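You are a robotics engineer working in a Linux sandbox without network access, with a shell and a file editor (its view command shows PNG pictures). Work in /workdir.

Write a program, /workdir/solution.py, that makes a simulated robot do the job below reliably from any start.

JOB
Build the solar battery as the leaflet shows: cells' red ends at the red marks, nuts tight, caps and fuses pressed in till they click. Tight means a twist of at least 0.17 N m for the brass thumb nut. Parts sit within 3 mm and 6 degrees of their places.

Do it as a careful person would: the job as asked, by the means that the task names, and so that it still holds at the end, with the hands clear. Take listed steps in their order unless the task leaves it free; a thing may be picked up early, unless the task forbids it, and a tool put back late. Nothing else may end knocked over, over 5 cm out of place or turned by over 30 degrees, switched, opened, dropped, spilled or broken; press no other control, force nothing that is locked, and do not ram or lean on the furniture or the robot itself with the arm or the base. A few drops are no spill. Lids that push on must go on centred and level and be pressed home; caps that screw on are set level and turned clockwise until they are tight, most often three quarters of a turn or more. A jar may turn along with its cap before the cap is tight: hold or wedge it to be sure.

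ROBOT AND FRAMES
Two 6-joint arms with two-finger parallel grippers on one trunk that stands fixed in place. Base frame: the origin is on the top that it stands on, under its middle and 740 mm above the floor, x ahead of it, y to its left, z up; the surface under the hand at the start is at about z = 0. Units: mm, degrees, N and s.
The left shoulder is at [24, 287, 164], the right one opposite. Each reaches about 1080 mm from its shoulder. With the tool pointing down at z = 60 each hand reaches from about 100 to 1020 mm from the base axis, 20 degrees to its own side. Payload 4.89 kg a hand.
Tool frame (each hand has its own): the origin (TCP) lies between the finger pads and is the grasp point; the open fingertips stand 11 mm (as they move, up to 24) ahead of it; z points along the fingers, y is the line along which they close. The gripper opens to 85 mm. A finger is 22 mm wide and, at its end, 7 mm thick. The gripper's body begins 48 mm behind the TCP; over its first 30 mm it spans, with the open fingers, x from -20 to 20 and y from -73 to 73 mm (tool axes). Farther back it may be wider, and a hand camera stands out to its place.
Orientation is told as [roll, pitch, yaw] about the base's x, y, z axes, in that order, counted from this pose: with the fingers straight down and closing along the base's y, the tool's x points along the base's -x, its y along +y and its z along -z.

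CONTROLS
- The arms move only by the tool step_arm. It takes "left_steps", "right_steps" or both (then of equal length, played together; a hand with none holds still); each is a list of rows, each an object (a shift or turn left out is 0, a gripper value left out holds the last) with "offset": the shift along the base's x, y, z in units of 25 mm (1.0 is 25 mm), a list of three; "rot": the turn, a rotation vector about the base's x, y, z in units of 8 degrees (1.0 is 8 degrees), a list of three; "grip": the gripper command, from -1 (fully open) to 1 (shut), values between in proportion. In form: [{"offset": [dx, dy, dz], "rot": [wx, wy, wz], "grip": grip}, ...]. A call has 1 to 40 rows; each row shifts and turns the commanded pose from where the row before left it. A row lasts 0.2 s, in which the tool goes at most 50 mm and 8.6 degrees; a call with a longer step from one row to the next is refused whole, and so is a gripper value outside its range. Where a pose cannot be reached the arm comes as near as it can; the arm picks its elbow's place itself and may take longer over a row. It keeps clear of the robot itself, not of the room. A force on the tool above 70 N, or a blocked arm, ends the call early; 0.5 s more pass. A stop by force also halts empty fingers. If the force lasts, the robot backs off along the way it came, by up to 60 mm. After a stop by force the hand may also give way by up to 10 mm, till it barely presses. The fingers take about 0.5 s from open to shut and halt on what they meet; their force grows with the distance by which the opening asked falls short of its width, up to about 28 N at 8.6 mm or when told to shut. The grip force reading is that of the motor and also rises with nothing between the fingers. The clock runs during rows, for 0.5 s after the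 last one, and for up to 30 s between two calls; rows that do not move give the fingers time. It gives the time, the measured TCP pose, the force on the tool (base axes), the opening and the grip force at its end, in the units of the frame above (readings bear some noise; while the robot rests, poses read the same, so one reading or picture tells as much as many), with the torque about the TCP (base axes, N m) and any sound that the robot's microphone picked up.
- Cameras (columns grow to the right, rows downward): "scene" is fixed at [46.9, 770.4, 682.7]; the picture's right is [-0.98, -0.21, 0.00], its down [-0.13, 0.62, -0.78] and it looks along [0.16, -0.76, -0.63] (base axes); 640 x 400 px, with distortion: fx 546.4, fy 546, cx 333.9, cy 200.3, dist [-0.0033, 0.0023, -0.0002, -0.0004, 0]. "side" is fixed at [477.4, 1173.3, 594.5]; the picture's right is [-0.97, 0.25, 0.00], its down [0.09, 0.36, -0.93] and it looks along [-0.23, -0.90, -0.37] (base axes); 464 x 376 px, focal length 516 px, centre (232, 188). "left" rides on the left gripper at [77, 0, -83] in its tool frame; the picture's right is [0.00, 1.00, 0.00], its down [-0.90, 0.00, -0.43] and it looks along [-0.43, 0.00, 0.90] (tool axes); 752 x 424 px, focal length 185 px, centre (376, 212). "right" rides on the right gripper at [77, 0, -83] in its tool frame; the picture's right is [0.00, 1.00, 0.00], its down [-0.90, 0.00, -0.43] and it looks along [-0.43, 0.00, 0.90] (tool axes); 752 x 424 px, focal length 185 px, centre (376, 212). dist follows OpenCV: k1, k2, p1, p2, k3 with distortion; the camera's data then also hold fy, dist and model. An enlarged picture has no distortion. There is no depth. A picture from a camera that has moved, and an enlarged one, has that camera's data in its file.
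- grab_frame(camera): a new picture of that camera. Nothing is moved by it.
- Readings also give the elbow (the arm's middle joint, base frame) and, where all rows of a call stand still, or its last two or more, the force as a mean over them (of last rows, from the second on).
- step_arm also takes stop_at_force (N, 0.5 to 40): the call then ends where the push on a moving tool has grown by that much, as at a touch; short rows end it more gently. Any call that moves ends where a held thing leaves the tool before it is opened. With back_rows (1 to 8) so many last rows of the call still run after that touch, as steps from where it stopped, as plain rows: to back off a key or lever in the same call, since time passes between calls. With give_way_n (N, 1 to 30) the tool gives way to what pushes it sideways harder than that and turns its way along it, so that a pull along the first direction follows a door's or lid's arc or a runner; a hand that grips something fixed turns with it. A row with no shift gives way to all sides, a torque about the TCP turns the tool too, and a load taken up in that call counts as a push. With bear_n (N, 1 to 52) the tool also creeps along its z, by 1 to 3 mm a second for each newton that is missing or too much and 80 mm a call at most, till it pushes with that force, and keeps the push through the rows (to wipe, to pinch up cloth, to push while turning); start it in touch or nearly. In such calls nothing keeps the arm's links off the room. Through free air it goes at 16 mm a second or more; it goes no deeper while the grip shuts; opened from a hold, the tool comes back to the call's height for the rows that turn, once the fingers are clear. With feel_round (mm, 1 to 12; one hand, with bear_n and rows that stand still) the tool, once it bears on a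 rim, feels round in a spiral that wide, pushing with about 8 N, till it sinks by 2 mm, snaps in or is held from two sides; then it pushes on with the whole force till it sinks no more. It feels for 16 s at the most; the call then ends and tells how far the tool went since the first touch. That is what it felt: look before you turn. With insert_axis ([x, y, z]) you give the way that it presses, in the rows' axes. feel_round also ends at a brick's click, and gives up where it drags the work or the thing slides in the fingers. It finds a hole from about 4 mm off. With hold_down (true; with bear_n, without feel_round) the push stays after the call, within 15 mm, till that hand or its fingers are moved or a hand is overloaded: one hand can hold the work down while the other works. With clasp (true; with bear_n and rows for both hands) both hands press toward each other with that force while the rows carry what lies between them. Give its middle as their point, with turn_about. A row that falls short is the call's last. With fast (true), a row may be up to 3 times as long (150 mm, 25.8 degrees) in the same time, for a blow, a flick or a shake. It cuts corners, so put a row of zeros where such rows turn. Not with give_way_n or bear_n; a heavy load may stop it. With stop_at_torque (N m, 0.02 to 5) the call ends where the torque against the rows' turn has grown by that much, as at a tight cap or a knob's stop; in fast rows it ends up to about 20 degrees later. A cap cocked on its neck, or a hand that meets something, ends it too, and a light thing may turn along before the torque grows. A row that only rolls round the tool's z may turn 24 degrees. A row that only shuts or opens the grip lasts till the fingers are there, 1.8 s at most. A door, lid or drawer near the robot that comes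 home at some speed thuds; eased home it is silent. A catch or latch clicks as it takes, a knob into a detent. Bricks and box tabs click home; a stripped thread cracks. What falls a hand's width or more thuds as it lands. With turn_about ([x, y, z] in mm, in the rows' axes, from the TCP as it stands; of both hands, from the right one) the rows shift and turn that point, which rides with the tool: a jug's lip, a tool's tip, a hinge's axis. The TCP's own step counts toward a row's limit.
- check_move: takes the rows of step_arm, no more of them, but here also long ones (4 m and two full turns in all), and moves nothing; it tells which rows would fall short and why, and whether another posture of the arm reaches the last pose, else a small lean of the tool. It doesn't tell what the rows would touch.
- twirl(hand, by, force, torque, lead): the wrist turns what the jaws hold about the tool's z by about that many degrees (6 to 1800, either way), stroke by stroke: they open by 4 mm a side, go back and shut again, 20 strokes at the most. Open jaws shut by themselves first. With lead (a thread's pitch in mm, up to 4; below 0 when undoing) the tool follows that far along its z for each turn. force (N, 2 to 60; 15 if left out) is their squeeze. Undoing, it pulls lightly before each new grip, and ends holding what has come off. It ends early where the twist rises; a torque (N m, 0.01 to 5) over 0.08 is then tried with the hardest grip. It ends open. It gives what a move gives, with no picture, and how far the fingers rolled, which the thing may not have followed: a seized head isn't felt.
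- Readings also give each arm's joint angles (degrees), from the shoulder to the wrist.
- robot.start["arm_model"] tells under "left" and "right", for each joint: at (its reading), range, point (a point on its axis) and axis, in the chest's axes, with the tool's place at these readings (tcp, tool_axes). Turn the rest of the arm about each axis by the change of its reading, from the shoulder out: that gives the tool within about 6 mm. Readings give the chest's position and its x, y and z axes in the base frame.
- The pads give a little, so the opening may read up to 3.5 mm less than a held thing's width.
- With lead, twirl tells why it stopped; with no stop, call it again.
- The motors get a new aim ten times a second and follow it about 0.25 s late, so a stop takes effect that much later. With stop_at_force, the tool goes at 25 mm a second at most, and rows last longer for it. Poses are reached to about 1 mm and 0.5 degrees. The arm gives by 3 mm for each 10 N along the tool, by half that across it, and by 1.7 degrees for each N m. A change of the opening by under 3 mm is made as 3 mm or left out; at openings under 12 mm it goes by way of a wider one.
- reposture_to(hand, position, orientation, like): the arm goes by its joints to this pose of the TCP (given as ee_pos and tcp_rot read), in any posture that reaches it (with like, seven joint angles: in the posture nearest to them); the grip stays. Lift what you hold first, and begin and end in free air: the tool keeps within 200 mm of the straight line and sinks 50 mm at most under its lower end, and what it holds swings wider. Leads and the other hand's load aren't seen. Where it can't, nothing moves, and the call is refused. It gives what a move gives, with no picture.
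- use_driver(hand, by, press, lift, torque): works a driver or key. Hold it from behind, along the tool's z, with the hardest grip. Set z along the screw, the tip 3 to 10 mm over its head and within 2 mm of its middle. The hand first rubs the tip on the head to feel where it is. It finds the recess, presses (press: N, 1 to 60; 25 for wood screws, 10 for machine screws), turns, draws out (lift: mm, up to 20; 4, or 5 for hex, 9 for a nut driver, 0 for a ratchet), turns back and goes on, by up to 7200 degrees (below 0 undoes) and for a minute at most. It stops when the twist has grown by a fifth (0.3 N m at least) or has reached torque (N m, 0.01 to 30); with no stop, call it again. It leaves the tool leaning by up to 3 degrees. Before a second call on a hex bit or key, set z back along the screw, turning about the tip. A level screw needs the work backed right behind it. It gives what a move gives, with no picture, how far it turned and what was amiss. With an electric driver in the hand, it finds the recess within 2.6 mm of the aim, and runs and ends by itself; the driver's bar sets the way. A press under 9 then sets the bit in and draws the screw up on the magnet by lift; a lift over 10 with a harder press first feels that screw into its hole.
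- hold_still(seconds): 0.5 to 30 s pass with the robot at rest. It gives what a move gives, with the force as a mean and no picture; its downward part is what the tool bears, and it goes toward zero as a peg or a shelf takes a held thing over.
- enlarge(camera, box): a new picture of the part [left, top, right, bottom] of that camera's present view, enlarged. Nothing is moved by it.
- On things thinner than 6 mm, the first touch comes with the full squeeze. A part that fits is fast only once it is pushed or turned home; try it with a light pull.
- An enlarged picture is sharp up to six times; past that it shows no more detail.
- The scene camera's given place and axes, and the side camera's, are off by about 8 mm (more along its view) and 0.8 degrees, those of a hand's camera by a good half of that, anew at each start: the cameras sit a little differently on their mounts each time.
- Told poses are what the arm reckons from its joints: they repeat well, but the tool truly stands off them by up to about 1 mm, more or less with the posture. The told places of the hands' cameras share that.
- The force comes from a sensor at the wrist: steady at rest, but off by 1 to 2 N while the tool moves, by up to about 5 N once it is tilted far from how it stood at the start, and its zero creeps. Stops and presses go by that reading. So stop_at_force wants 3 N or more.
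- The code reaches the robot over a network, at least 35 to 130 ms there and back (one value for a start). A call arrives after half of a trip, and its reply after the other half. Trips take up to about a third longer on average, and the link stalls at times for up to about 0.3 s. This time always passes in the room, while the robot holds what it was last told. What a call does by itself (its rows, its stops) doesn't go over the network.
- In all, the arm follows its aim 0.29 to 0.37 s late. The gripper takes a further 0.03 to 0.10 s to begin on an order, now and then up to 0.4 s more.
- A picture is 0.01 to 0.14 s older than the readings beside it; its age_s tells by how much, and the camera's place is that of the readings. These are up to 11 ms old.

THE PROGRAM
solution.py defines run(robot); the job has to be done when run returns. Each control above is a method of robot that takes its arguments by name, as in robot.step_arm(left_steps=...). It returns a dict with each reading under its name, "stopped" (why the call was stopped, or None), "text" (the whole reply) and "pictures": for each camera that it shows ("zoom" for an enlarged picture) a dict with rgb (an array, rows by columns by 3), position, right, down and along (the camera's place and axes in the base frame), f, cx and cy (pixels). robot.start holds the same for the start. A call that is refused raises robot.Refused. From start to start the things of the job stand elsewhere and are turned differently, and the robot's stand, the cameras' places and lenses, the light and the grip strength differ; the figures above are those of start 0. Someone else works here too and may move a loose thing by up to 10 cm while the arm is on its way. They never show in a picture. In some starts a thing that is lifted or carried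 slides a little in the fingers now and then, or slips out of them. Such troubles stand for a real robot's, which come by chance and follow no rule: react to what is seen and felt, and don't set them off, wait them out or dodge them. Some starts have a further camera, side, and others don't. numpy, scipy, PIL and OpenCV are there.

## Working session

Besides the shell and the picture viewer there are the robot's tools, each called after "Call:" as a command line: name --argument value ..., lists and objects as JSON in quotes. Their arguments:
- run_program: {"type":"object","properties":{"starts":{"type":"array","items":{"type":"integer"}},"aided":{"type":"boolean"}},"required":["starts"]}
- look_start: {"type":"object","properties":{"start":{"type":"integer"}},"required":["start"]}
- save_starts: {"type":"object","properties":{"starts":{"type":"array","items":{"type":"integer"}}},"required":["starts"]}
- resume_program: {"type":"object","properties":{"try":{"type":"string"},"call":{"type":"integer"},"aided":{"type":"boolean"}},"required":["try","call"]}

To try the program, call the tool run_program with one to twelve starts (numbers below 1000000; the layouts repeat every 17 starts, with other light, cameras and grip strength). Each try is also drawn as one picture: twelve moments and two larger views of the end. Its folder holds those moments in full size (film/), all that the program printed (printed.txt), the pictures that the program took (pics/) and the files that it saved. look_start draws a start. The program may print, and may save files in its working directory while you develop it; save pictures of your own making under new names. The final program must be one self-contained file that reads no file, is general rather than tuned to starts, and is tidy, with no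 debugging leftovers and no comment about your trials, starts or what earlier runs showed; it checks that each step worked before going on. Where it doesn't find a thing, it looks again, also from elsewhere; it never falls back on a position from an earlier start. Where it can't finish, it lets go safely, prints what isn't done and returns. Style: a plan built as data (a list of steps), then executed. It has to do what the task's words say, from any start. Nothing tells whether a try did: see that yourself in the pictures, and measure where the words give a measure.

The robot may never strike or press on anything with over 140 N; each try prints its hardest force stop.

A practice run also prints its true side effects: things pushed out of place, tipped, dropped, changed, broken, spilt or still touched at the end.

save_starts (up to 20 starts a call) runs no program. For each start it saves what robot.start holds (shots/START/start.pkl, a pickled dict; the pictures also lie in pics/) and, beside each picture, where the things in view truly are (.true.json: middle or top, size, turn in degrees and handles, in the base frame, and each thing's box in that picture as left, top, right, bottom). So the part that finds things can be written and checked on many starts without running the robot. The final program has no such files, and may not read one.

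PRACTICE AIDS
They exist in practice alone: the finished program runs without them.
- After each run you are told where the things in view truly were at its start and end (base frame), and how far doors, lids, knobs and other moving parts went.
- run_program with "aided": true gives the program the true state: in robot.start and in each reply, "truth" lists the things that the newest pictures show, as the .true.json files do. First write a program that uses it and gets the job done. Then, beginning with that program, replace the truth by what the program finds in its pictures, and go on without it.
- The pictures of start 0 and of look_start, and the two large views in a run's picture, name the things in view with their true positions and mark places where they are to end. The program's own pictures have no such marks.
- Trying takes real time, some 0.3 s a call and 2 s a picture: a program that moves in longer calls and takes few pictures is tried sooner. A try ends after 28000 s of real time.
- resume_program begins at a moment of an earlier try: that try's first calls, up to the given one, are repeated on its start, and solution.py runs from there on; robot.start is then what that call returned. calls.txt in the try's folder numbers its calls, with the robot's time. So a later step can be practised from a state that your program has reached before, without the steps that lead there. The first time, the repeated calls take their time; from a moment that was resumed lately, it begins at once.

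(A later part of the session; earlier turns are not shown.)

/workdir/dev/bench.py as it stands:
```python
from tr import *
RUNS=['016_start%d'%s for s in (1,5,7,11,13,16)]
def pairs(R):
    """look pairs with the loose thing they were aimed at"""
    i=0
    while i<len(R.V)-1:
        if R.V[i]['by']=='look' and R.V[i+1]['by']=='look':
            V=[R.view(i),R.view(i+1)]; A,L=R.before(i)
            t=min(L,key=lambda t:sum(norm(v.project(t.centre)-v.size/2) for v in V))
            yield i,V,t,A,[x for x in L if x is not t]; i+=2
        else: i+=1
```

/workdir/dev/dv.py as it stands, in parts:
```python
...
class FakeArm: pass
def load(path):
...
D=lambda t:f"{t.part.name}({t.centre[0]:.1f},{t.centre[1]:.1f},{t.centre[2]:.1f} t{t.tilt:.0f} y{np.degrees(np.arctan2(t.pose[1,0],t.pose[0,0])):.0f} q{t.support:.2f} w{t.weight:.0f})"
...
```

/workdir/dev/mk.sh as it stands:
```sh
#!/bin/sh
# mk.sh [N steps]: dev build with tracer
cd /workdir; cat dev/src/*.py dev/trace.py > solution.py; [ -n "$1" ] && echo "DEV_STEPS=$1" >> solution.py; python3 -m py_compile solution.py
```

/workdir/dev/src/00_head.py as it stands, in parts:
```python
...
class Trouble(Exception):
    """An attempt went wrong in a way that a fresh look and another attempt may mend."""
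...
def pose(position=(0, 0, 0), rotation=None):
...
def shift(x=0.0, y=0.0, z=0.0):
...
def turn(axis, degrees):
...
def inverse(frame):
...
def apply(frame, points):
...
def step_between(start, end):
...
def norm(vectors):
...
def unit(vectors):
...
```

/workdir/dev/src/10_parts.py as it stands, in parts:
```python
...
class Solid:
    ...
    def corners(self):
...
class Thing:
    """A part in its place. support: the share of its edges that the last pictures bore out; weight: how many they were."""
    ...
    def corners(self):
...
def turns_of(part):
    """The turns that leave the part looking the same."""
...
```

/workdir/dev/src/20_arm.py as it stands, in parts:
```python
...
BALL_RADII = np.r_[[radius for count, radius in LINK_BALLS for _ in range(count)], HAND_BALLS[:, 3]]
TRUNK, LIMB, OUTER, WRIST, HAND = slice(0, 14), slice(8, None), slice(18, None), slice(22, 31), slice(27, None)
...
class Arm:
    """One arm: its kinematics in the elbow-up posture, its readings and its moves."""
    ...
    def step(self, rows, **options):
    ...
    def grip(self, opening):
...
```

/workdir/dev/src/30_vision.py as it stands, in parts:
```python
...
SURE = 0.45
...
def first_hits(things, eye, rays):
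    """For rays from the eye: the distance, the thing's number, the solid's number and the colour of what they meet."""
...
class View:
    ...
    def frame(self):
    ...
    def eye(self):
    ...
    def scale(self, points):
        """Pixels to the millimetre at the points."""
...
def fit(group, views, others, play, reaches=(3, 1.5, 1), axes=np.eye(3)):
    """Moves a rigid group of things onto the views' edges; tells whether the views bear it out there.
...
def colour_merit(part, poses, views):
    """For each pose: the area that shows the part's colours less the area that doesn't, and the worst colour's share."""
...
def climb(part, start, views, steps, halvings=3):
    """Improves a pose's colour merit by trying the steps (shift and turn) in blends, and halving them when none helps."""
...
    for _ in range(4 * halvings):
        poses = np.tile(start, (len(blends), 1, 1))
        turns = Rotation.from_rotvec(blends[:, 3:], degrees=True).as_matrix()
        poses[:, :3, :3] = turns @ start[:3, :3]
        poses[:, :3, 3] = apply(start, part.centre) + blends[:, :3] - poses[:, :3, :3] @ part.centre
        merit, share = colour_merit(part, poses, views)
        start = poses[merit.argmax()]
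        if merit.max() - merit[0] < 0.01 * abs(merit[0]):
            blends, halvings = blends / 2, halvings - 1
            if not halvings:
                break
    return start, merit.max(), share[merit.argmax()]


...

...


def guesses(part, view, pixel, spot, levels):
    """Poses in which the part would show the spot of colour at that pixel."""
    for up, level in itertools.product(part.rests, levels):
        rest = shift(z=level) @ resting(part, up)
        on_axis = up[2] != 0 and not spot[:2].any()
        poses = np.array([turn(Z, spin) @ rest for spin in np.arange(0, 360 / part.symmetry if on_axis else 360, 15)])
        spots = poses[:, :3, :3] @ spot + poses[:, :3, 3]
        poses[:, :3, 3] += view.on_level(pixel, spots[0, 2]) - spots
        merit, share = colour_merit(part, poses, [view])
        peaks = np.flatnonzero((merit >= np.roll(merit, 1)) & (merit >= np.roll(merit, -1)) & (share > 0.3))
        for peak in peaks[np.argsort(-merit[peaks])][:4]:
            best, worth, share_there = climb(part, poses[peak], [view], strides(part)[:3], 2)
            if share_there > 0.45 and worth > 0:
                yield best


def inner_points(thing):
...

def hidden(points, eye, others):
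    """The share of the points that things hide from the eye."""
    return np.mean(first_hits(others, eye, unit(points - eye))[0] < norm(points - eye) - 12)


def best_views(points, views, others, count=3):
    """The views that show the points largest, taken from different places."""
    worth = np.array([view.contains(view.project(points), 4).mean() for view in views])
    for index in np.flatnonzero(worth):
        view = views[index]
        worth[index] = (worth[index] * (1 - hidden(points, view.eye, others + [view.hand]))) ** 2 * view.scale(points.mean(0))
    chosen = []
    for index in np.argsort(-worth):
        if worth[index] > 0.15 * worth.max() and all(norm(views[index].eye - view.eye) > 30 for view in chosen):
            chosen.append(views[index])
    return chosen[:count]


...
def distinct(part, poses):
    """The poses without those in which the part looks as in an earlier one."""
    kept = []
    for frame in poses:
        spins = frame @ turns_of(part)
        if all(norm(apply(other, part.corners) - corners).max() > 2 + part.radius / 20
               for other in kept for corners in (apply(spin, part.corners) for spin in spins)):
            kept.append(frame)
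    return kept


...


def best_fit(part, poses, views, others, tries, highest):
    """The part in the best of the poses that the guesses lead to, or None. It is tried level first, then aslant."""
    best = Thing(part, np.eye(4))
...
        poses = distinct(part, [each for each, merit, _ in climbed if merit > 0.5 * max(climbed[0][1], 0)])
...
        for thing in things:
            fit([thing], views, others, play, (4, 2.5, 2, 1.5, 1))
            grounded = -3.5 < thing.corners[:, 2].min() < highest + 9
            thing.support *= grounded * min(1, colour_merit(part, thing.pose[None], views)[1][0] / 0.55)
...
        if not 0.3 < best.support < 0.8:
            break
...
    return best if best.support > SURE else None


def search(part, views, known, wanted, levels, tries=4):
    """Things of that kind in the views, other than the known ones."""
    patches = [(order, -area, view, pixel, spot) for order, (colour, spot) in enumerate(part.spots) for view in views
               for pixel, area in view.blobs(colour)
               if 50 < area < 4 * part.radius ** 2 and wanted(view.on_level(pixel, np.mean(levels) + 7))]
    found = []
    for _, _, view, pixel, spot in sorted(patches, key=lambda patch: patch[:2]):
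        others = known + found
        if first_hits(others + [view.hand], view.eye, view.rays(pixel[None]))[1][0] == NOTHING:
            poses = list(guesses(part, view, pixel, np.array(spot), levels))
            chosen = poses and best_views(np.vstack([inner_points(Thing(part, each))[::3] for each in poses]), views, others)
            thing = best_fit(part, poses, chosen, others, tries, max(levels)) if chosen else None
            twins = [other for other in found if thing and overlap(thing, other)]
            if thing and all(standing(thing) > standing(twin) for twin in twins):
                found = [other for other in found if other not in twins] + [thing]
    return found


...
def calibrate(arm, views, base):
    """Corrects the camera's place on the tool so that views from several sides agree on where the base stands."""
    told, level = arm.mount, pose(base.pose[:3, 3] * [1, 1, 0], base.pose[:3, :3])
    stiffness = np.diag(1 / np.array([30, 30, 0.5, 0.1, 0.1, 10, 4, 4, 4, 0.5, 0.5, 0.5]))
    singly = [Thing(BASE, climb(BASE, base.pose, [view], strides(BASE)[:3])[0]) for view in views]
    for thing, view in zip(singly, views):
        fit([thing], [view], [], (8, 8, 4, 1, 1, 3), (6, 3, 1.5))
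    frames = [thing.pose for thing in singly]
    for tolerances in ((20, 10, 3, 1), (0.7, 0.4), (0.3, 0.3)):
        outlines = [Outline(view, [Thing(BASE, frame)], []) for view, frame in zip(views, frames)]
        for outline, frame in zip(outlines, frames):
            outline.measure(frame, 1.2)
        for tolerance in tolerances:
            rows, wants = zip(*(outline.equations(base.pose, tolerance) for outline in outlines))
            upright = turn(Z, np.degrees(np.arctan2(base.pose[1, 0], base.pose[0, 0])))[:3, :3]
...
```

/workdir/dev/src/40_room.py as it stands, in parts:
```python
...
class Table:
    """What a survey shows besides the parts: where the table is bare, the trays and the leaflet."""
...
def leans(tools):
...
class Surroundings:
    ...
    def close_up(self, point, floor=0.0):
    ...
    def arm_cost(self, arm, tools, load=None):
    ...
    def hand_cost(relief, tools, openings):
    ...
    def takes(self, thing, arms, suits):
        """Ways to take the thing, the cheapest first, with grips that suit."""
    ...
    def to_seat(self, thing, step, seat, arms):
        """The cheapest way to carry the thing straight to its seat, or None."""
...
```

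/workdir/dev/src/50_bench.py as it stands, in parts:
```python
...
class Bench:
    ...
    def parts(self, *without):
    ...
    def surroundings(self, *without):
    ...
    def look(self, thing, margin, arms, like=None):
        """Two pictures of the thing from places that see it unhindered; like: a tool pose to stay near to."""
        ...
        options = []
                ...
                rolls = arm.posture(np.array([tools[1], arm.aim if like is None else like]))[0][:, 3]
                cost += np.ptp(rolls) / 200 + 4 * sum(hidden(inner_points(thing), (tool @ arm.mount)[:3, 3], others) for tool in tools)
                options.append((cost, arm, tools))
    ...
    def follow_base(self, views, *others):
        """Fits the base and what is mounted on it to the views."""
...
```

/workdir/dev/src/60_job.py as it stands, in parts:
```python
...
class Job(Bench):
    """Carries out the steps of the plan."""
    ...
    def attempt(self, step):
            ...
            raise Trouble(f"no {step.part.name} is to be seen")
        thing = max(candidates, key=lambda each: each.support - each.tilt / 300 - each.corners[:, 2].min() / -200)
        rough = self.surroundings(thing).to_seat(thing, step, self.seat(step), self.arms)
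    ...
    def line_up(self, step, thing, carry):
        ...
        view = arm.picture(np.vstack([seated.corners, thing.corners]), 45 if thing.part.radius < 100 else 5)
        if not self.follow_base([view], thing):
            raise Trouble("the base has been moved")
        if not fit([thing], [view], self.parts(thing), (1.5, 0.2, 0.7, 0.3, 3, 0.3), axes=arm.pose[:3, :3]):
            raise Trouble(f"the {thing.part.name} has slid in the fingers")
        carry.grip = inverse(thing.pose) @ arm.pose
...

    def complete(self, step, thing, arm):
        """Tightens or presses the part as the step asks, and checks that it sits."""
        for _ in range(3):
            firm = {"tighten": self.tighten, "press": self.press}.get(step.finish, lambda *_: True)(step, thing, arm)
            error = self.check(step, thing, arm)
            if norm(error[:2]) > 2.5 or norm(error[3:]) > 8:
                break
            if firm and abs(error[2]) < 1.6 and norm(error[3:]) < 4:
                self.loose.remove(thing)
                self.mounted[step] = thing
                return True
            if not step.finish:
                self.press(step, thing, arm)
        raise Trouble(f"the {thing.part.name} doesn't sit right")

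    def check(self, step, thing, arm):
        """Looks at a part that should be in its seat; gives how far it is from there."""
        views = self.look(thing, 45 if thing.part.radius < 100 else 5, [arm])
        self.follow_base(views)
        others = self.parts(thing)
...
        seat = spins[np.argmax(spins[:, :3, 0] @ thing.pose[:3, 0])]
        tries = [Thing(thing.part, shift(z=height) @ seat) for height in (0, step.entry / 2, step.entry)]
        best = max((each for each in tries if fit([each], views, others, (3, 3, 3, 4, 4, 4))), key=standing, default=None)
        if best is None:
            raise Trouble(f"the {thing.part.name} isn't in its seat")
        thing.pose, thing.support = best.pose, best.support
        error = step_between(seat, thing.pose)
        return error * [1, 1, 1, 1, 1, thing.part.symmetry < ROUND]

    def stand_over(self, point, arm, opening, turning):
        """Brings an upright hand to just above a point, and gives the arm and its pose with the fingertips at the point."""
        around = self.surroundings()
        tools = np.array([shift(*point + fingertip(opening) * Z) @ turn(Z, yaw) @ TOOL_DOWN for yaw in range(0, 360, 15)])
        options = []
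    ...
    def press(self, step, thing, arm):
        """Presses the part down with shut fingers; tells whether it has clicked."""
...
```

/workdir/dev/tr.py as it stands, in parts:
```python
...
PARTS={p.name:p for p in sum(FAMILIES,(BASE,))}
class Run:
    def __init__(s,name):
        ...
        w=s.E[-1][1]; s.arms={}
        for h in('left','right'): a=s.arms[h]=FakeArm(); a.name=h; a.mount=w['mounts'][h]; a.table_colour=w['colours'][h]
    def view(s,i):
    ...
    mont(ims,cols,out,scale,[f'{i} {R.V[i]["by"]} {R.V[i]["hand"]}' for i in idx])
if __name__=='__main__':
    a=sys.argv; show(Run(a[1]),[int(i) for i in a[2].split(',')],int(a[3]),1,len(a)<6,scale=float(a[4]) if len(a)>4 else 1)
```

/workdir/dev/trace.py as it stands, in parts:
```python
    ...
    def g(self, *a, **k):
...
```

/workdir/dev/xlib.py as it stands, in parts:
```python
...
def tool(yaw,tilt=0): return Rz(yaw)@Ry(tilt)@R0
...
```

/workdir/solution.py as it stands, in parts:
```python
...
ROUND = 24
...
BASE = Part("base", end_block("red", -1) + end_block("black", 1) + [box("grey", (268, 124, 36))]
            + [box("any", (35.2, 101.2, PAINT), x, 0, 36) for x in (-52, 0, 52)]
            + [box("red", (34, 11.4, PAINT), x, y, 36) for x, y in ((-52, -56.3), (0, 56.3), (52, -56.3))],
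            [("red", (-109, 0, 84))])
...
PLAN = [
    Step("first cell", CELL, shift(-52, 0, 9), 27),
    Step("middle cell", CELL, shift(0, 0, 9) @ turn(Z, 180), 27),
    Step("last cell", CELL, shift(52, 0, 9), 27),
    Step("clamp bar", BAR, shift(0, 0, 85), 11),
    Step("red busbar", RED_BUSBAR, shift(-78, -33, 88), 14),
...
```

```bash
cd /workdir/dev; python3 - <<'E'
p='src/30_vision.py'; s=open(p).read()
a=s.index('def best_fit('); b=s.index('def search(')
s=s[:a]+'''def slanted(part, frame):
    """The pose, and the same tipped a little each way about the part's two level axes."""
    centre = apply(frame, part.centre)
    axes = frame[:3, np.argsort(abs(frame[2, :3]))[:2]].T
    return [frame] + [shift(*centre) @ turn(axis, angle) @ shift(*-centre) @ frame for axis in axes for angle in (-16, 16)]


def best_fit(part, poses, views, others, tries, highest):
    """The part in the best of the poses that the guesses lead to, or None. It is tried level first, then aslant."""
    best = Thing(part, np.eye(4))
    for freedom, play in ((3, (6, 6, 4, 0.1, 0.1, 8)), (4, (6, 6, 4, 8, 8, 8)))[:len(views)]:
        climbed = sorted((climb(part, each, views, strides(part)[:freedom]) for each in poses), key=lambda each: -each[1])
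        poses = distinct(part, [each for each, merit, _ in climbed if merit > 0.5 * max(climbed[0][1], 0)])
        things = [Thing(part, each) for each in poses[:tries]]
        for thing in things:
            fit([thing], views, others, play, (4, 2.5, 2, 1.5, 1))
            grounded = -3.5 < thing.corners[:, 2].min() < highest + 9
            thing.support *= grounded * min(1, colour_merit(part, thing.pose[None], views)[1][0] / 0.55)
        things.sort(key=standing, reverse=True)
        if things and things[0].support > best.support + 0.07:
            best = things[0]
        if not 0.3 < best.support < 0.8:
            break
        poses = [each for thing in things[:tries // 3] for each in slanted(part, thing.pose)]
    return best if best.support > SURE else None


'''+s[b:]
a=s.index('def strides('); b=s.index('def guesses(')
s=s[:a]+'''def strides(part):
    """Steps that suit the part's size: two along the table, one about the vertical and one upward."""
    length = 2.5 + part.radius / 20
    return np.diag([length, length, 3, 0, 0, min(200 / part.radius, 10)])[[0, 1, 5, 2]]


'''+s[b:]
s=s.replace("strides(part, 3)","strides(part)[:3]").replace("strides(BASE, 3)","strides(BASE)[:3]")
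s=s.replace('''    blends = np.array([each for each in itertools.product((0, -1, 1), repeat=len(steps)) if np.count_nonzero(each) <= 3])
    blends = blends @ np.array(steps, float)
''','''    blends = np.array(list(itertools.product((0, -1, 1), repeat=len(steps)))) @ steps
''')
s=s.replace("4 + part.radius / 10\n","2 + part.radius / 20\n")
open(p,'w').write(s)
E
sed -i 's/,10)$/,12)/' t11.py;  sed -i 's/levels, 10)/levels, 12)/' src/50_bench.py; grep -n "identify" t11.py
(python3 t11.py > o1.txt &  python3 t19.py 015_start0 70 267 2 > o2.txt; wait); grep -v -- '->$' o1.txt; cat o2.txt
```

```text
1:"""close-look benchmark: every pair -> identify as inspect would"""
8:        r=identify(fam,V,A+L,lambda p:norm((p-c)[:2])<t.part.radius+18,tuple({3,max(3,round(t.corners[:,2].min()/15)*15)}),12)
1 39 yellow fuse(479,213,7.2 t90 q0.50) -> yellow fuse(480,213,4.9 t90 q0.73)
cpu 12
5 24 thumb nut(189,458,8.6 t90 q0.57) -> thumb nut(188,458,10.2 t90 q0.74)
5 42 yellow fuse(505,-114,3.7 t90 q0.55) -> yellow fuse(503,-114,8.4 t107 q0.78)
5 44 green fuse(437,-119,7.8 t112 q0.67) -> green fuse(437,-119,8.0 t109 q0.77) black cap(442,-73,8.5 t14 q0.64)
cpu 18
7 37 thumb nut(190,414,9.3 t90 q0.66) -> thumb nut(190,415,11.5 t90 q0.71)
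7 41 yellow fuse(495,147,3.2 t90 q0.59) -> yellow fuse(495,146,5.6 t90 q0.74)
cpu 21
11 24 thumb nut(188,383,8.3 t90 q0.64) -> thumb nut(188,382,10.6 t90 q0.74)
11 44 yellow fuse(501,-162,3.7 t90 q0.55) -> yellow fuse(501,-163,5.8 t90 q0.66)
cpu 24
13 46 green fuse(438,-216,8.2 t106 q0.70) -> green fuse(437,-216,9.5 t107 q0.80)
13 56 clamp bar(371,-315,11.9 t0 q0.48) -> clamp bar(364,-315,11.4 t0 q0.96)
cpu 17
16 46 yellow fuse(492,-165,6.0 t90 q0.55) -> yellow fuse(492,-166,4.7 t90 q0.74)
16 56 green fuse(449,-260,16.7 t0 q0.46) -> green fuse(448,-260,23.5 t0 q0.89)
cpu 19
   thumb nut(69.5,268.2,14.6 t90 y43 q0.00 w0) -> thumb nut(69.2,268.7,13.4 t90 y37 q0.35 w80) [-10.57   0.49] 2
   thumb nut(66.0,271.1,6.6 t74 y15 q0.00 w0) -> thumb nut(67.3,270.5,9.5 t57 y27 q0.36 w96) [-40.42   0.46] 2
   thumb nut(65.2,269.5,6.6 t90 y42 q0.00 w0) -> thumb nut(66.2,269.8,6.9 t91 y42 q0.33 w83) [-1.05  0.5 ] 2
```

```bash
cd /workdir/dev; python3 - <<'E'
p='src/30_vision.py'; s=open(p).read()
s=s.replace("""            grounded = -3.5 < thing.corners[:, 2].min() < highest + 9
            thing.support *= grounded *""","""            possible = -3.5 < thing.corners[:, 2].min() < highest + 9 and not any(fills(each, thing.centre) for each in others)
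            thing.support *= possible *""")
s=s.replace("def slanted(part, frame):",'''def fills(thing, point):
    local = apply(inverse(thing.pose), point)
    return any((abs(local - solid.centre) < solid.half).all() for solid in thing.part.solids if solid.colour != "clear")


def slanted(part, frame):''')
open(p,'w').write(s)
E
python3 t19.py 015_start0 70 267 2 >/dev/null; cp ../view/m.png ../view/m2.png; python3 tr.py 015_start0 0,1,2,3 2 0.8 x; python3 -c "
import cv2,numpy as np
a,b=cv2.imread('/workdir/view/m.png'),cv2.imread('/workdir/view/m2.png'); b=cv2.resize(b,(a.shape[1],b.shape[0]*a.shape[1]//b.shape[1])); cv2.imwrite('/workdir/view/m.png',np.vstack([a,b]))"
```

```text
(no output)
```

View /workdir/view/m.png

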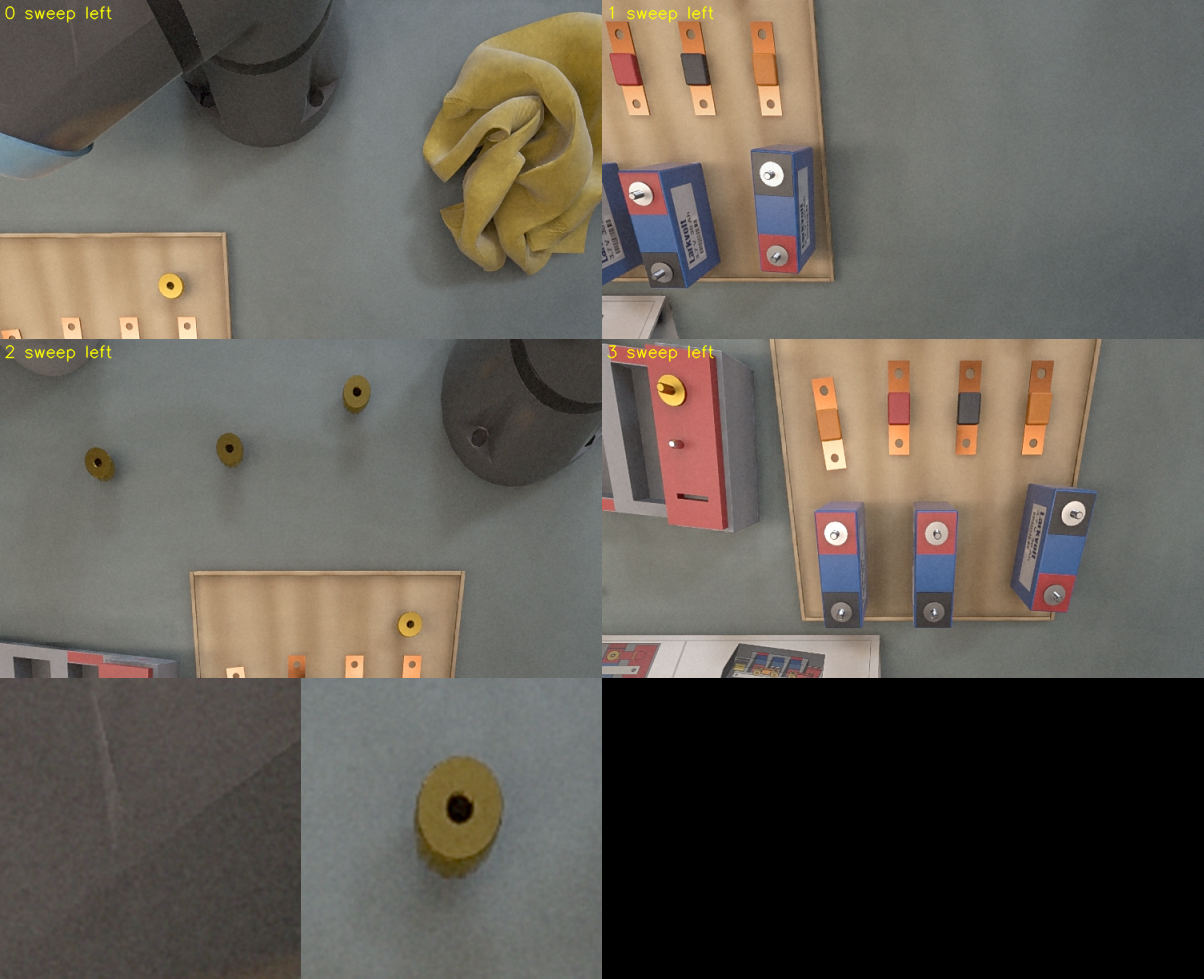

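```bash
cd /workdir/dev; python3 - <<'E'
p='src/30_vision.py'; s=open(p).read()
a=s.index('def hidden('); b=s.index('def best_views(')
s=s[:a]+'''def hidden(points, arm, tool, others):
    """The share of the points that things or the arm itself hide from its camera when the tool has that pose."""
    eye, links = (tool @ arm.mount)[:3, 3], slice(WRIST.start)
    rays, balls = unit(points - eye), arm.balls(tool[None])[0, links] - eye
    along = np.clip(rays @ balls.T, 0, norm(points - eye)[:, None])
    behind_arm = (norm(along[..., None] * rays[:, None] - balls) < BALL_RADII[links] - 5).any(1)
    return np.mean(behind_arm | (first_hits(others, eye, rays)[0] < norm(points - eye) - 12))


'''+s[b:]
s=s.replace("""        worth[index] = (worth[index] * (1 - hidden(points, view.eye, others + [view.hand]))) ** 2 * view.scale(points.mean(0))
""","""        shown = worth[index] * (1 - hidden(points, view.arm, view.tool, others + [view.hand]))
        worth[index] = shown ** 2 * view.scale(points.mean(0))
""")
open(p,'w').write(s)
p='src/50_bench.py'; s=open(p).read()
s=s.replace("hidden(inner_points(thing), (tool @ arm.mount)[:3, 3], others)","hidden(inner_points(thing), arm, tool, others)")
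open(p,'w').write(s)

p='src/60_job.py'; s=open(p).read()
s=s.replace("each.support - each.tilt / 300 - each.corners[:, 2].min() / -200)","each.support - each.tilt / 300 + each.corners[:, 2].min() / 200)")
s=s.replace('''        if not self.follow_base([view], thing):
            raise Trouble("the base has been moved")
''','''        if not self.follow_base([view], thing):
            self.loose = []
            raise Trouble("the base has been moved")
''')
a=s.index('    def complete('); b=s.index('    def stand_over(')
s=s[:a]+'''    def complete(self, step, thing, arm):
        """Tightens or presses the part as the step asks, and checks that it sits."""
        for _ in range(3):
            firm = {"tighten": self.tighten, "press": self.press}.get(step.finish, lambda *_: True)(step, thing, arm)
            error = self.check(step, thing, arm)
            if norm(error[:2]) > 2.5 or norm(error[3:]) > 10:
                break
            if firm and abs(error[2]) < 2 and norm(error[3:]) < 5:
                self.loose.remove(thing)
                self.mounted[step] = thing
                return True
            if not step.finish:
                self.press(step, thing, arm)
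        raise Trouble(f"the {thing.part.name} doesn't sit right")

    def check(self, step, thing, arm):
        """Looks at a part that should be in its seat; gives how far it is from there."""
        views = self.look(thing, 45 if thing.part.radius < 100 else 5, [arm])
        self.follow_base(views)
        others = self.parts(thing)
        spins = self.seat(step) @ turns_of(step.part)
        seat = spins[np.argmax(spins[:, :3, 0] @ thing.pose[:3, 0])]
        best = Thing(thing.part, seat)
        fit([best], views, others, (0.6, 0.6, 0.4, 0.05, 0.05, 1), (2, 1.5, 1))
        raised = [Thing(thing.part, shift(z=share * step.entry) @ seat) for share in (0.3, 0.65, 1)]
        for each in raised:
            fit([each], views, others, (3, 3, 3, 4, 4, 4))
        best = max([best] + [each for each in raised if each.support > best.support + 0.1], key=standing)
        if best.support < SURE:
            raise Trouble(f"the {thing.part.name} isn't in its seat")
        thing.pose, thing.support = best.pose, best.support
        return step_between(seat, thing.pose) * [1, 1, 1, 1, 1, thing.part.symmetry < ROUND]

'''+s[b:]
open(p,'w').write(s)
E
python3 - <<'E'
p='/workdir/dev/tr.py'; s=open(p).read()
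s=s.replace("class Run:","""class FakeRobot: pass
class OffArm(Arm): pose=None; width=85
def off_arm(h,start):
    r=FakeRobot(); r.start=pickle.load(open(f'/workdir/shots/{start%17}/start.pkl','rb')); a=Arm(r,h); p=a.pose; a.__class__=OffArm; a.pose=p; return a
class Run:""")
s=s.replace("a=s.arms[h]=FakeArm(); a.name=h;","a=s.arms[h]=off_arm(h,int(name.split('start')[1].split('_')[0]));")
open(p,'w').write(s)
E
python3 t19.py 015_start0 70 267 2; for r in 015_start0 015_start3 015_start12; do ./st.sh $r | grep -B3 -A2 staged | head -12; done
```

```text
   thumb nut(71.7,267.3,12.1 t0 y7 q0.00 w0) -> thumb nut(69.4,267.6,7.8 t0 y8 q0.92 w39) [213.49   0.91] 1
   thumb nut(67.1,268.8,12.0 t180 y15 q0.00 w0) -> thumb nut(68.0,268.0,14.5 t180 y15 q0.78 w37) [173.93   0.85] 1
   thumb nut(73.6,266.5,14.6 t90 y-100 q0.00 w0) -> thumb nut(71.1,268.0,12.0 t90 y-101 q0.70 w43) [158.86   0.84] 1
   thumb nut(69.5,266.5,14.6 t90 y112 q0.00 w0) -> thumb nut(68.1,266.6,12.0 t90 y113 q0.46 w49) [154.74   0.84] 1
   yellow fuse(69.5,259.7,17.0 t90 y-107 q0.00 w0) -> yellow fuse(70.4,261.7,17.5 t90 y57 q0.27 w88) [12.93  0.53] 1
   yellow fuse(72.3,270.3,17.0 t90 y75 q0.00 w0) -> yellow fuse(72.4,272.2,16.1 t90 y114 q0.24 w88) [17.72  0.54] 1
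   yellow fuse(67.4,264.5,17.0 t90 y-170 q0.00 w0) -> yellow fuse(67.6,263.9,17.1 t90 y97 q0.22 w79) [-4.69  0.49] 1
thumb nut(69.4,267.6,7.8 t0 y8 q0.92 w39)
[c245 v67] == first orange busbar
[c271 v79] survey cpu13 base(342.4,-47.2,50.8 t0 y-96 q0.70) back 536.00 3 
[c275 v81]   inspect orange busbar(336.4,154.3,11.4 t0 y6 q0.77) -> orange busbar(337.3,154.2,11.0 t0 y6 q0.82) cpu0.7
[c275 v81]   choose left cost 1.37 staged lean 0.00 0.00 open 40.00 to [140.,-80.,0.] cpu0.7
[c281 v82]   picked orange busbar(336.9,153.7,10.8 t0 y6 q0.83) w 24.10
[c286 v82] attempt done False cpu15
[c180 v60]   check [-0.4,0.4,0.9,0.,0.8,0.3] 0.78 base [-0.1,-0.3,-0.2,-0.1,0.1,-0.1] 0.76
[c180 v60] == first orange busbar
[c184 v62]   inspect orange busbar(285.8,30.2,5.5 t0 y69 q0.86) -> orange busbar(286.1,30.2,5.5 t0 y69 q0.79) cpu0.8
[c184 v62]   choose left cost 1.25 staged lean 0.00 0.00 open 40.00 to [200.,-20.,0.] cpu0.8
[c190 v63]   picked orange busbar(286.2,30.5,5.2 t0 y69 q0.71) w 23.90
[c195 v63] attempt done False cpu2
```

```bash
cd /workdir/dev; cat >> tr.py <<'E'
def off_job(R,w):
    """a Job as it stood in the world w of a trace"""
    r=FakeRobot(); r.start=pickle.load(open(f'/workdir/shots/{int(R.dir.split("start")[-1].split("_")[0])%17}/start.pkl','rb')); j=Job(r)
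    for a in j.arms: a.mount=w['mounts'][a.name]; a.table_colour=w['colours'][a.name]
    A,j.loose=R.things(w); j.base=A[0]; j.mounted={next(s for s in PLAN if s.label==l):t for (l,_,_),t in zip(w['mounted'],A[1:])}
    V=[]
    for i,v in enumerate(R.V):
        if v['by']!='sweep': break
        V.append(R.view(i))
    j.table=Table(V); j.room.sides=w['sides']; j.shunned=w['shunned']; return j
E
python3 - <<'E'
s=open('/workdir/dev/tr.py').read()
a=s.index("if __name__"); b=s.index("def off_job")
open('/workdir/dev/tr.py','w').write(s[:a]+s[b:]+s[a:b])
E
cat > t21.py <<'E'
from tr import *
R=Run('015_start3'); w=next(w for e,w in R.E if e=='choose' and w['nviews']==62); j=off_job(R,w); step=PLAN[5]
t=min((t for t in j.loose if t.part is step.part),key=lambda t:norm(t.centre-[286,30,5])); print(D(t),[D(x) for x in j.assembly])
S=j.surroundings(t); seat=j.seat(step); takes=S.takes(t,j.arms,lambda g:(leans(g)<=1)&(abs(g[:,2,1])<.1)); rel=S.close_up(seat[:3,3])
for c in takes[:12]:
    tools=seat@turns_of(t.part)@c.grip
    print(c.arm.name,round(c.cost,2),c.width,c.grip[:3,3].round(1),S.arm_cost(c.arm,tools).round(2),S.hand_cost(rel,tools,(c.width+5,)))
c=S.to_seat(t,step,seat,j.arms); print(c and (c.cost,c.width))
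E
python3 t21.py
```

```text
Traceback (most recent call last):
  File "/workdir/dev/t21.py", line 2, in <module>
    R=Run('015_start3'); w=next(w for e,w in R.E if e=='choose' and w['nviews']==62); j=off_job(R,w); step=PLAN[5]
                           ~~~~^^^^^^^^^^^^^^^^^^^^^^^^^^^^^^^^^^^^^^^^^^^^^^^^^^^^^
StopIteration
```

```bash
cd /workdir/dev; sed -i "s/015_start3/015_start12/" t21.py; python3 t21.py
```

```text
orange busbar(286.1,30.2,5.5 t0 y69 q0.79 w0) ['base(390.1,-59.6,50.4 t0 y-90 q0.00 w0)', 'cell(389.6,-7.6,53.8 t0 y-90 q0.00 w0)', 'cell(389.2,-59.3,53.5 t1 y90 q0.00 w0)', 'cell(389.8,-112.7,53.9 t1 y-90 q0.00 w0)', 'clamp bar(391.0,-59.5,89.5 t1 y90 q0.00 w0)', 'red busbar(356.5,18.8,93.3 t1 y90 q0.00 w0)']
left 1.0 24.0 [ 0.   0.  29.1] [0.04 0.01] [inf inf]
right 1.0 24.0 [ 0.   0.  29.1] [0.13 0.01] [inf inf]
None
```

```bash
cd /workdir; dev/mk.sh
```

```text
(no output)
```

Call:
run_program --starts '[2,4,5,12]'

```text
start 2: the program ran to its end; ended at 2362 s after 616 calls; force stops 0; side effects: none; picture: runs/017_start2/film.png
truly, at the start (base frame, mm): battery base middle [338.0, -74.0, 51.0], turned 0.0 degrees; blue battery cell middle [450.0, 325.0, 52.0], turned -90.0 degrees; blue battery cell middle [464.0, 247.0, 52.0], turned 83.0 degrees; blue battery cell middle [450.0, 165.0, 52.0], turned -90.0 degrees; red busbar middle [325.0, 215.0, 11.0], turned 0.0 degrees; orange busbar middle [325.0, 335.0, 11.0], turned 0.0 degrees; orange busbar middle [325.0, 155.0, 11.0], turned 0.0 degrees; black busbar middle [325.0, 275.0, 11.0], turned 0.0 degrees; white clamp bar middle [365.0, -315.0, 11.0], turned 0.0 degrees; clear terminal guard middle [365.0, -425.0, 41.0], turned 0.0 degrees; brass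 thumb nut middle [225.0, 367.0, 15.0], turned -46.0 degrees; brass thumb nut middle [202.0, 290.0, 10.0], turned -113.0 degrees; brass thumb nut middle [132.0, 246.0, 9.0], turned 130.0 degrees; brass thumb nut middle [153.0, 154.0, 9.0], turned -124.0 degrees; brass thumb nut middle [240.0, -260.0, 15.0], turned 90.0 degrees; brass thumb nut middle [278.0, -281.0, 15.0], turned 180.0 degrees
truly, at the end (base frame, mm): battery base middle [338.0, -74.0, 51.0], turned 0.0 degrees; blue battery cell middle [337.0, -74.0, 55.0], turned 180.0 degrees; blue battery cell middle [389.0, -74.0, 55.0], turned 0.0 degrees; blue battery cell middle [286.0, -75.0, 55.0], turned 0.0 degrees; red busbar middle [259.0, -108.0, 93.0], turned 0.0 degrees; orange busbar middle [311.0, -42.0, 93.0], turned 0.0 degrees; orange busbar middle [362.0, -108.0, 93.0], turned -179.0 degrees; black busbar middle [416.0, -42.0, 93.0], turned -1.0 degrees; white clamp bar middle [337.0, -75.0, 89.0], turned 0.0 degrees; clear terminal guard middle [365.0, -425.0, 41.0], turned 0.0 degrees; brass thumb nut middle [337.0, -107.0, 100.0], turned 95.0 degrees; brass thumb nut middle [389.0, -107.0, 100.0], turned 95.0 degrees; brass thumb nut middle [390.0, -41.0, 100.0], turned -46.0 degrees; brass thumb nut middle [338.0, -41.0, 100.0], turned -63.0 degrees; brass thumb nut middle [286.0, -42.0, 100.0], turned -113.0 degrees; brass thumb nut middle [286.0, -108.0, 100.0], turned -147.0 degrees
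black cap: the black cap isn't in its seat
black cap: the black cap is not where it was
black cap: the black cap is not where it was
black cap: the black cap is not where it was
black cap: the black cap is not where it was
black cap: the left hand was stopped on its way
black cap: the left hand was stopped on its way
black cap: the left hand was stopped on its way
black cap: the left hand was stopped on its way
black cap: the left hand was stopped on its way
Not done: black cap, green fuse, yellow fuse, guard
[c616] real 3309 cpu 174 MB 164 robot 2361.70

start 4: the program ran to its end; ended at 2090 s after 538 calls; force stops 0; side effects: none; picture: runs/017_start4/film.png
truly, at the start (base frame, mm): battery base middle [428.0, -39.0, 51.0], turned 87.0 degrees; blue battery cell middle [450.0, 325.0, 52.0], turned -90.0 degrees; blue battery cell middle [450.0, 245.0, 52.0], turned -90.0 degrees; blue battery cell middle [450.0, 165.0, 52.0], turned -90.0 degrees; red busbar middle [325.0, 215.0, 11.0], turned 0.0 degrees; orange busbar middle [325.0, 335.0, 11.0], turned 0.0 degrees; orange busbar middle [332.0, 166.0, 11.0], turned -31.0 degrees; black busbar middle [325.0, 275.0, 11.0], turned 0.0 degrees; white clamp bar middle [365.0, -315.0, 11.0], turned 0.0 degrees; clear terminal guard middle [365.0, -425.0, 41.0], turned 0.0 degrees; brass thumb nut middle [92.0, 315.0, 9.0], turned 130.0 degrees; brass thumb nut middle [147.0, 286.0, 9.0], turned 164.0 degrees; brass thumb nut middle [89.0, 171.0, 9.0], turned -37.0 degrees; brass thumb nut middle [202.0, 125.0, 10.0], turned -69.0 degrees; brass thumb nut middle [240.0, -260.0, 15.0], turned 90.0 degrees; brass thumb nut middle [292.0, -260.0, 15.0], turned 90.0 degrees
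truly, at the end (base frame, mm): battery base middle [428.0, -39.0, 51.0], turned 87.0 degrees; blue battery cell middle [428.0, -39.0, 55.0], turned -93.0 degrees; blue battery cell middle [425.0, -91.0, 55.0], turned 86.0 degrees; blue battery cell middle [431.0, 13.0, 55.0], turned 87.0 degrees; red busbar middle [457.0, -119.0, 93.0], turned -93.0 degrees; orange busbar middle [394.0, -62.0, 93.0], turned -94.0 degrees; orange busbar middle [462.0, -14.0, 93.0], turned 87.0 degrees; black busbar middle [399.0, 41.0, 93.0], turned -94.0 degrees; white clamp bar middle [428.0, -39.0, 89.0], turned 87.0 degrees; clear terminal guard middle [365.0, -425.0, 41.0], turned 0.0 degrees; brass thumb nut middle [463.0, 11.0, 100.0], turned -170.0 degrees; brass thumb nut middle [461.0, -41.0, 100.0], turned 103.0 degrees; brass thumb nut middle [458.0, -93.0, 100.0], turned 11.0 degrees; brass thumb nut middle [395.0, -37.0, 100.0], turned -114.0 degrees; brass thumb nut middle [392.0, -89.0, 100.0], turned -137.0 degrees; brass thumb nut middle [398.0, 15.0, 100.0], turned -162.0 degrees
nut 1: the right hand met something on its way down
nut 2: the thumb nut has been moved
green fuse: the green fuse can't be reached
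green fuse: the green fuse can't be reached
green fuse: the green fuse can't be reached
green fuse: the green fuse can't be reached
green fuse: the green fuse can't be reached
green fuse: the green fuse can't be reached
green fuse: the green fuse can't be reached
green fuse: the green fuse can't be reached
green fuse: the green fuse can't be reached
green fuse: the green fuse can't be reached
Not done: green fuse, yellow fuse, guard
[c538] real 2961 cpu 116 MB 162 robot 2089.60

start 5: the program ran to its end; ended at 1753 s after 463 calls; force stops 0; side effects: none; picture: runs/017_start5/film.png
truly, at the start (base frame, mm): battery base middle [399.0, 55.0, 51.0], turned -91.0 degrees; blue battery cell middle [427.0, 433.0, 52.0], turned 87.0 degrees; blue battery cell middle [450.0, 345.0, 52.0], turned -90.0 degrees; blue battery cell middle [450.0, 265.0, 52.0], turned -90.0 degrees; red busbar middle [354.0, 259.0, 11.0], turned -135.0 degrees; orange busbar middle [325.0, 435.0, 11.0], turned 0.0 degrees; orange busbar middle [284.0, 140.0, 5.0], turned -142.0 degrees; black busbar middle [325.0, 375.0, 11.0], turned 0.0 degrees; white clamp bar middle [365.0, -215.0, 11.0], turned 0.0 degrees; clear terminal guard middle [365.0, -325.0, 41.0], turned 0.0 degrees; brass thumb nut middle [188.0, 458.0, 11.0], turned 74.0 degrees; brass thumb nut middle [259.0, 393.0, 15.0], turned 147.0 degrees; brass thumb nut middle [139.0, 240.0, 9.0], turned 16.0 degrees; brass thumb nut middle [182.0, 193.0, 9.0], turned -173.0 degrees; brass thumb nut middle [163.0, -127.0, 9.0], turned 67.0 degrees; brass thumb nut middle [292.0, -160.0, 15.0], turned 90.0 degrees
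truly, at the end (base frame, mm): battery base middle [399.0, 55.0, 51.0], turned -91.0 degrees; blue battery cell middle [399.0, 3.0, 55.0], turned -91.0 degrees; blue battery cell middle [399.0, 107.0, 55.0], turned -91.0 degrees; blue battery cell middle [399.0, 55.0, 55.0], turned 89.0 degrees; red busbar middle [367.0, 133.0, 93.0], turned -90.0 degrees; orange busbar middle [432.0, 80.0, 93.0], turned -90.0 degrees; orange busbar middle [366.0, 30.0, 93.0], turned -91.0 degrees; black busbar middle [432.0, -23.0, 93.0], turned -90.0 degrees; white clamp bar middle [399.0, 55.0, 89.0], turned 89.0 degrees; clear terminal guard middle [365.0, -325.0, 41.0], turned 0.0 degrees; brass thumb nut middle [188.0, 458.0, 11.0], turned 74.0 degrees; brass thumb nut middle [432.0, 54.0, 99.0], turned -29.0 degrees; brass thumb nut middle [366.0, 4.0, 99.0], turned -10.0 degrees; brass thumb nut middle [432.0, 106.0, 100.0], turned 110.0 degrees; brass thumb nut middle [366.0, 55.0, 100.0], turned 108.0 degrees; brass thumb nut middle [366.0, 107.0, 100.0], turned 66.0 degrees
middle cell: the left hand was stopped on its way
red busbar: the left hand was stopped on its way
nut 3: the left hand was stopped on its way
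nut 6: the thumb nut can't be reached
nut 6: the thumb nut can't be reached
nut 6: the thumb nut can't be reached
nut 6: the thumb nut can't be reached
nut 6: the thumb nut can't be reached
nut 6: the thumb nut can't be reached
nut 6: the thumb nut can't be reached
nut 6: the thumb nut can't be reached
nut 6: the thumb nut can't be reached
nut 6: the thumb nut can't be reached
Not done: nut 6, red cap, black cap, green fuse, yellow fuse, guard
[c463] real 2382 cpu 106 MB 161 robot 1753.10

start 12: the program ran to its end; ended at 2034 s after 616 calls; force stops 0; side effects: none; picture: runs/017_start12/film.png
truly, at the start (base frame, mm): battery base middle [390.0, -60.0, 51.0], turned -90.0 degrees; blue battery cell middle [450.0, 325.0, 52.0], turned -90.0 degrees; blue battery cell middle [450.0, 245.0, 52.0], turned -90.0 degrees; blue battery cell middle [426.0, 165.0, 52.0], turned -146.0 degrees; red busbar middle [355.0, 203.0, 11.0], turned 96.0 degrees; orange busbar middle [325.0, 335.0, 11.0], turned 0.0 degrees; orange busbar middle [286.0, 30.0, 5.0], turned 69.0 degrees; black busbar middle [325.0, 275.0, 11.0], turned 0.0 degrees; white clamp bar middle [365.0, -315.0, 11.0], turned 0.0 degrees; clear terminal guard middle [365.0, -425.0, 41.0], turned 0.0 degrees; brass thumb nut middle [160.0, 325.0, 9.0], turned 151.0 degrees; brass thumb nut middle [237.0, 293.0, 15.0], turned -158.0 degrees; brass thumb nut middle [162.0, 243.0, 9.0], turned -19.0 degrees; brass thumb nut middle [164.0, 175.0, 9.0], turned 39.0 degrees; brass thumb nut middle [240.0, -260.0, 15.0], turned 90.0 degrees; brass thumb nut middle [292.0, -260.0, 15.0], turned 90.0 degrees
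truly, at the end (base frame, mm): battery base middle [390.0, -60.0, 51.0], turned -90.0 degrees; blue battery cell middle [390.0, -8.0, 55.0], turned -90.0 degrees; blue battery cell middle [390.0, -60.0, 55.0], turned 89.0 degrees; blue battery cell middle [390.0, -111.0, 55.0], turned -90.0 degrees; red busbar middle [357.0, 18.0, 93.0], turned 89.0 degrees; orange busbar middle [422.0, -34.0, 93.0], turned -89.0 degrees; orange busbar middle [357.0, -85.0, 93.0], turned 90.0 degrees; black busbar middle [423.0, -138.0, 93.0], turned -90.0 degrees; white clamp bar middle [390.0, -60.0, 89.0], turned 90.0 degrees; clear terminal guard middle [365.0, -425.0, 41.0], turned 0.0 degrees; brass thumb nut middle [300.0, 460.0, 9.0], turned -100.0 degrees; brass thumb nut middle [237.0, 293.0, 15.0], turned -158.0 degrees; brass thumb nut middle [357.0, -60.0, 100.0], turned 62.0 degrees; brass thumb nut middle [423.0, -60.0, 99.0], turned -16.0 degrees; brass thumb nut middle [423.0, -8.0, 100.0], turned 137.0 degrees; brass thumb nut middle [357.0, -8.0, 100.0], turned 103.0 degrees
first cell: the base is not to be seen
first cell: the base is not to be seen
first orange busbar: the orange busbar has been moved
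black busbar: the base is not to be seen
nut 2: the left hand met something on its way down
nut 2: the left hand met something on its way down
nut 2: the left hand met something on its way down
nut 2: the left hand met something on its way down
nut 5: the thumb nut is not where it was
nut 5: the left hand met something on its way down
nut 5: the left hand met something on its way down
nut 5: the left hand met something on its way down
nut 5: the left hand met something on its way down
nut 5: the left hand met something on its way down
nut 5: the left hand met something on its way down
nut 5: the left hand met something on its way down
nut 5: the left hand met something on its way down
Not done: nut 5, nut 6, red cap, black cap, green fuse, yellow fuse, guard
[c616] real 2461 cpu 182 MB 159 robot 2034.10
```

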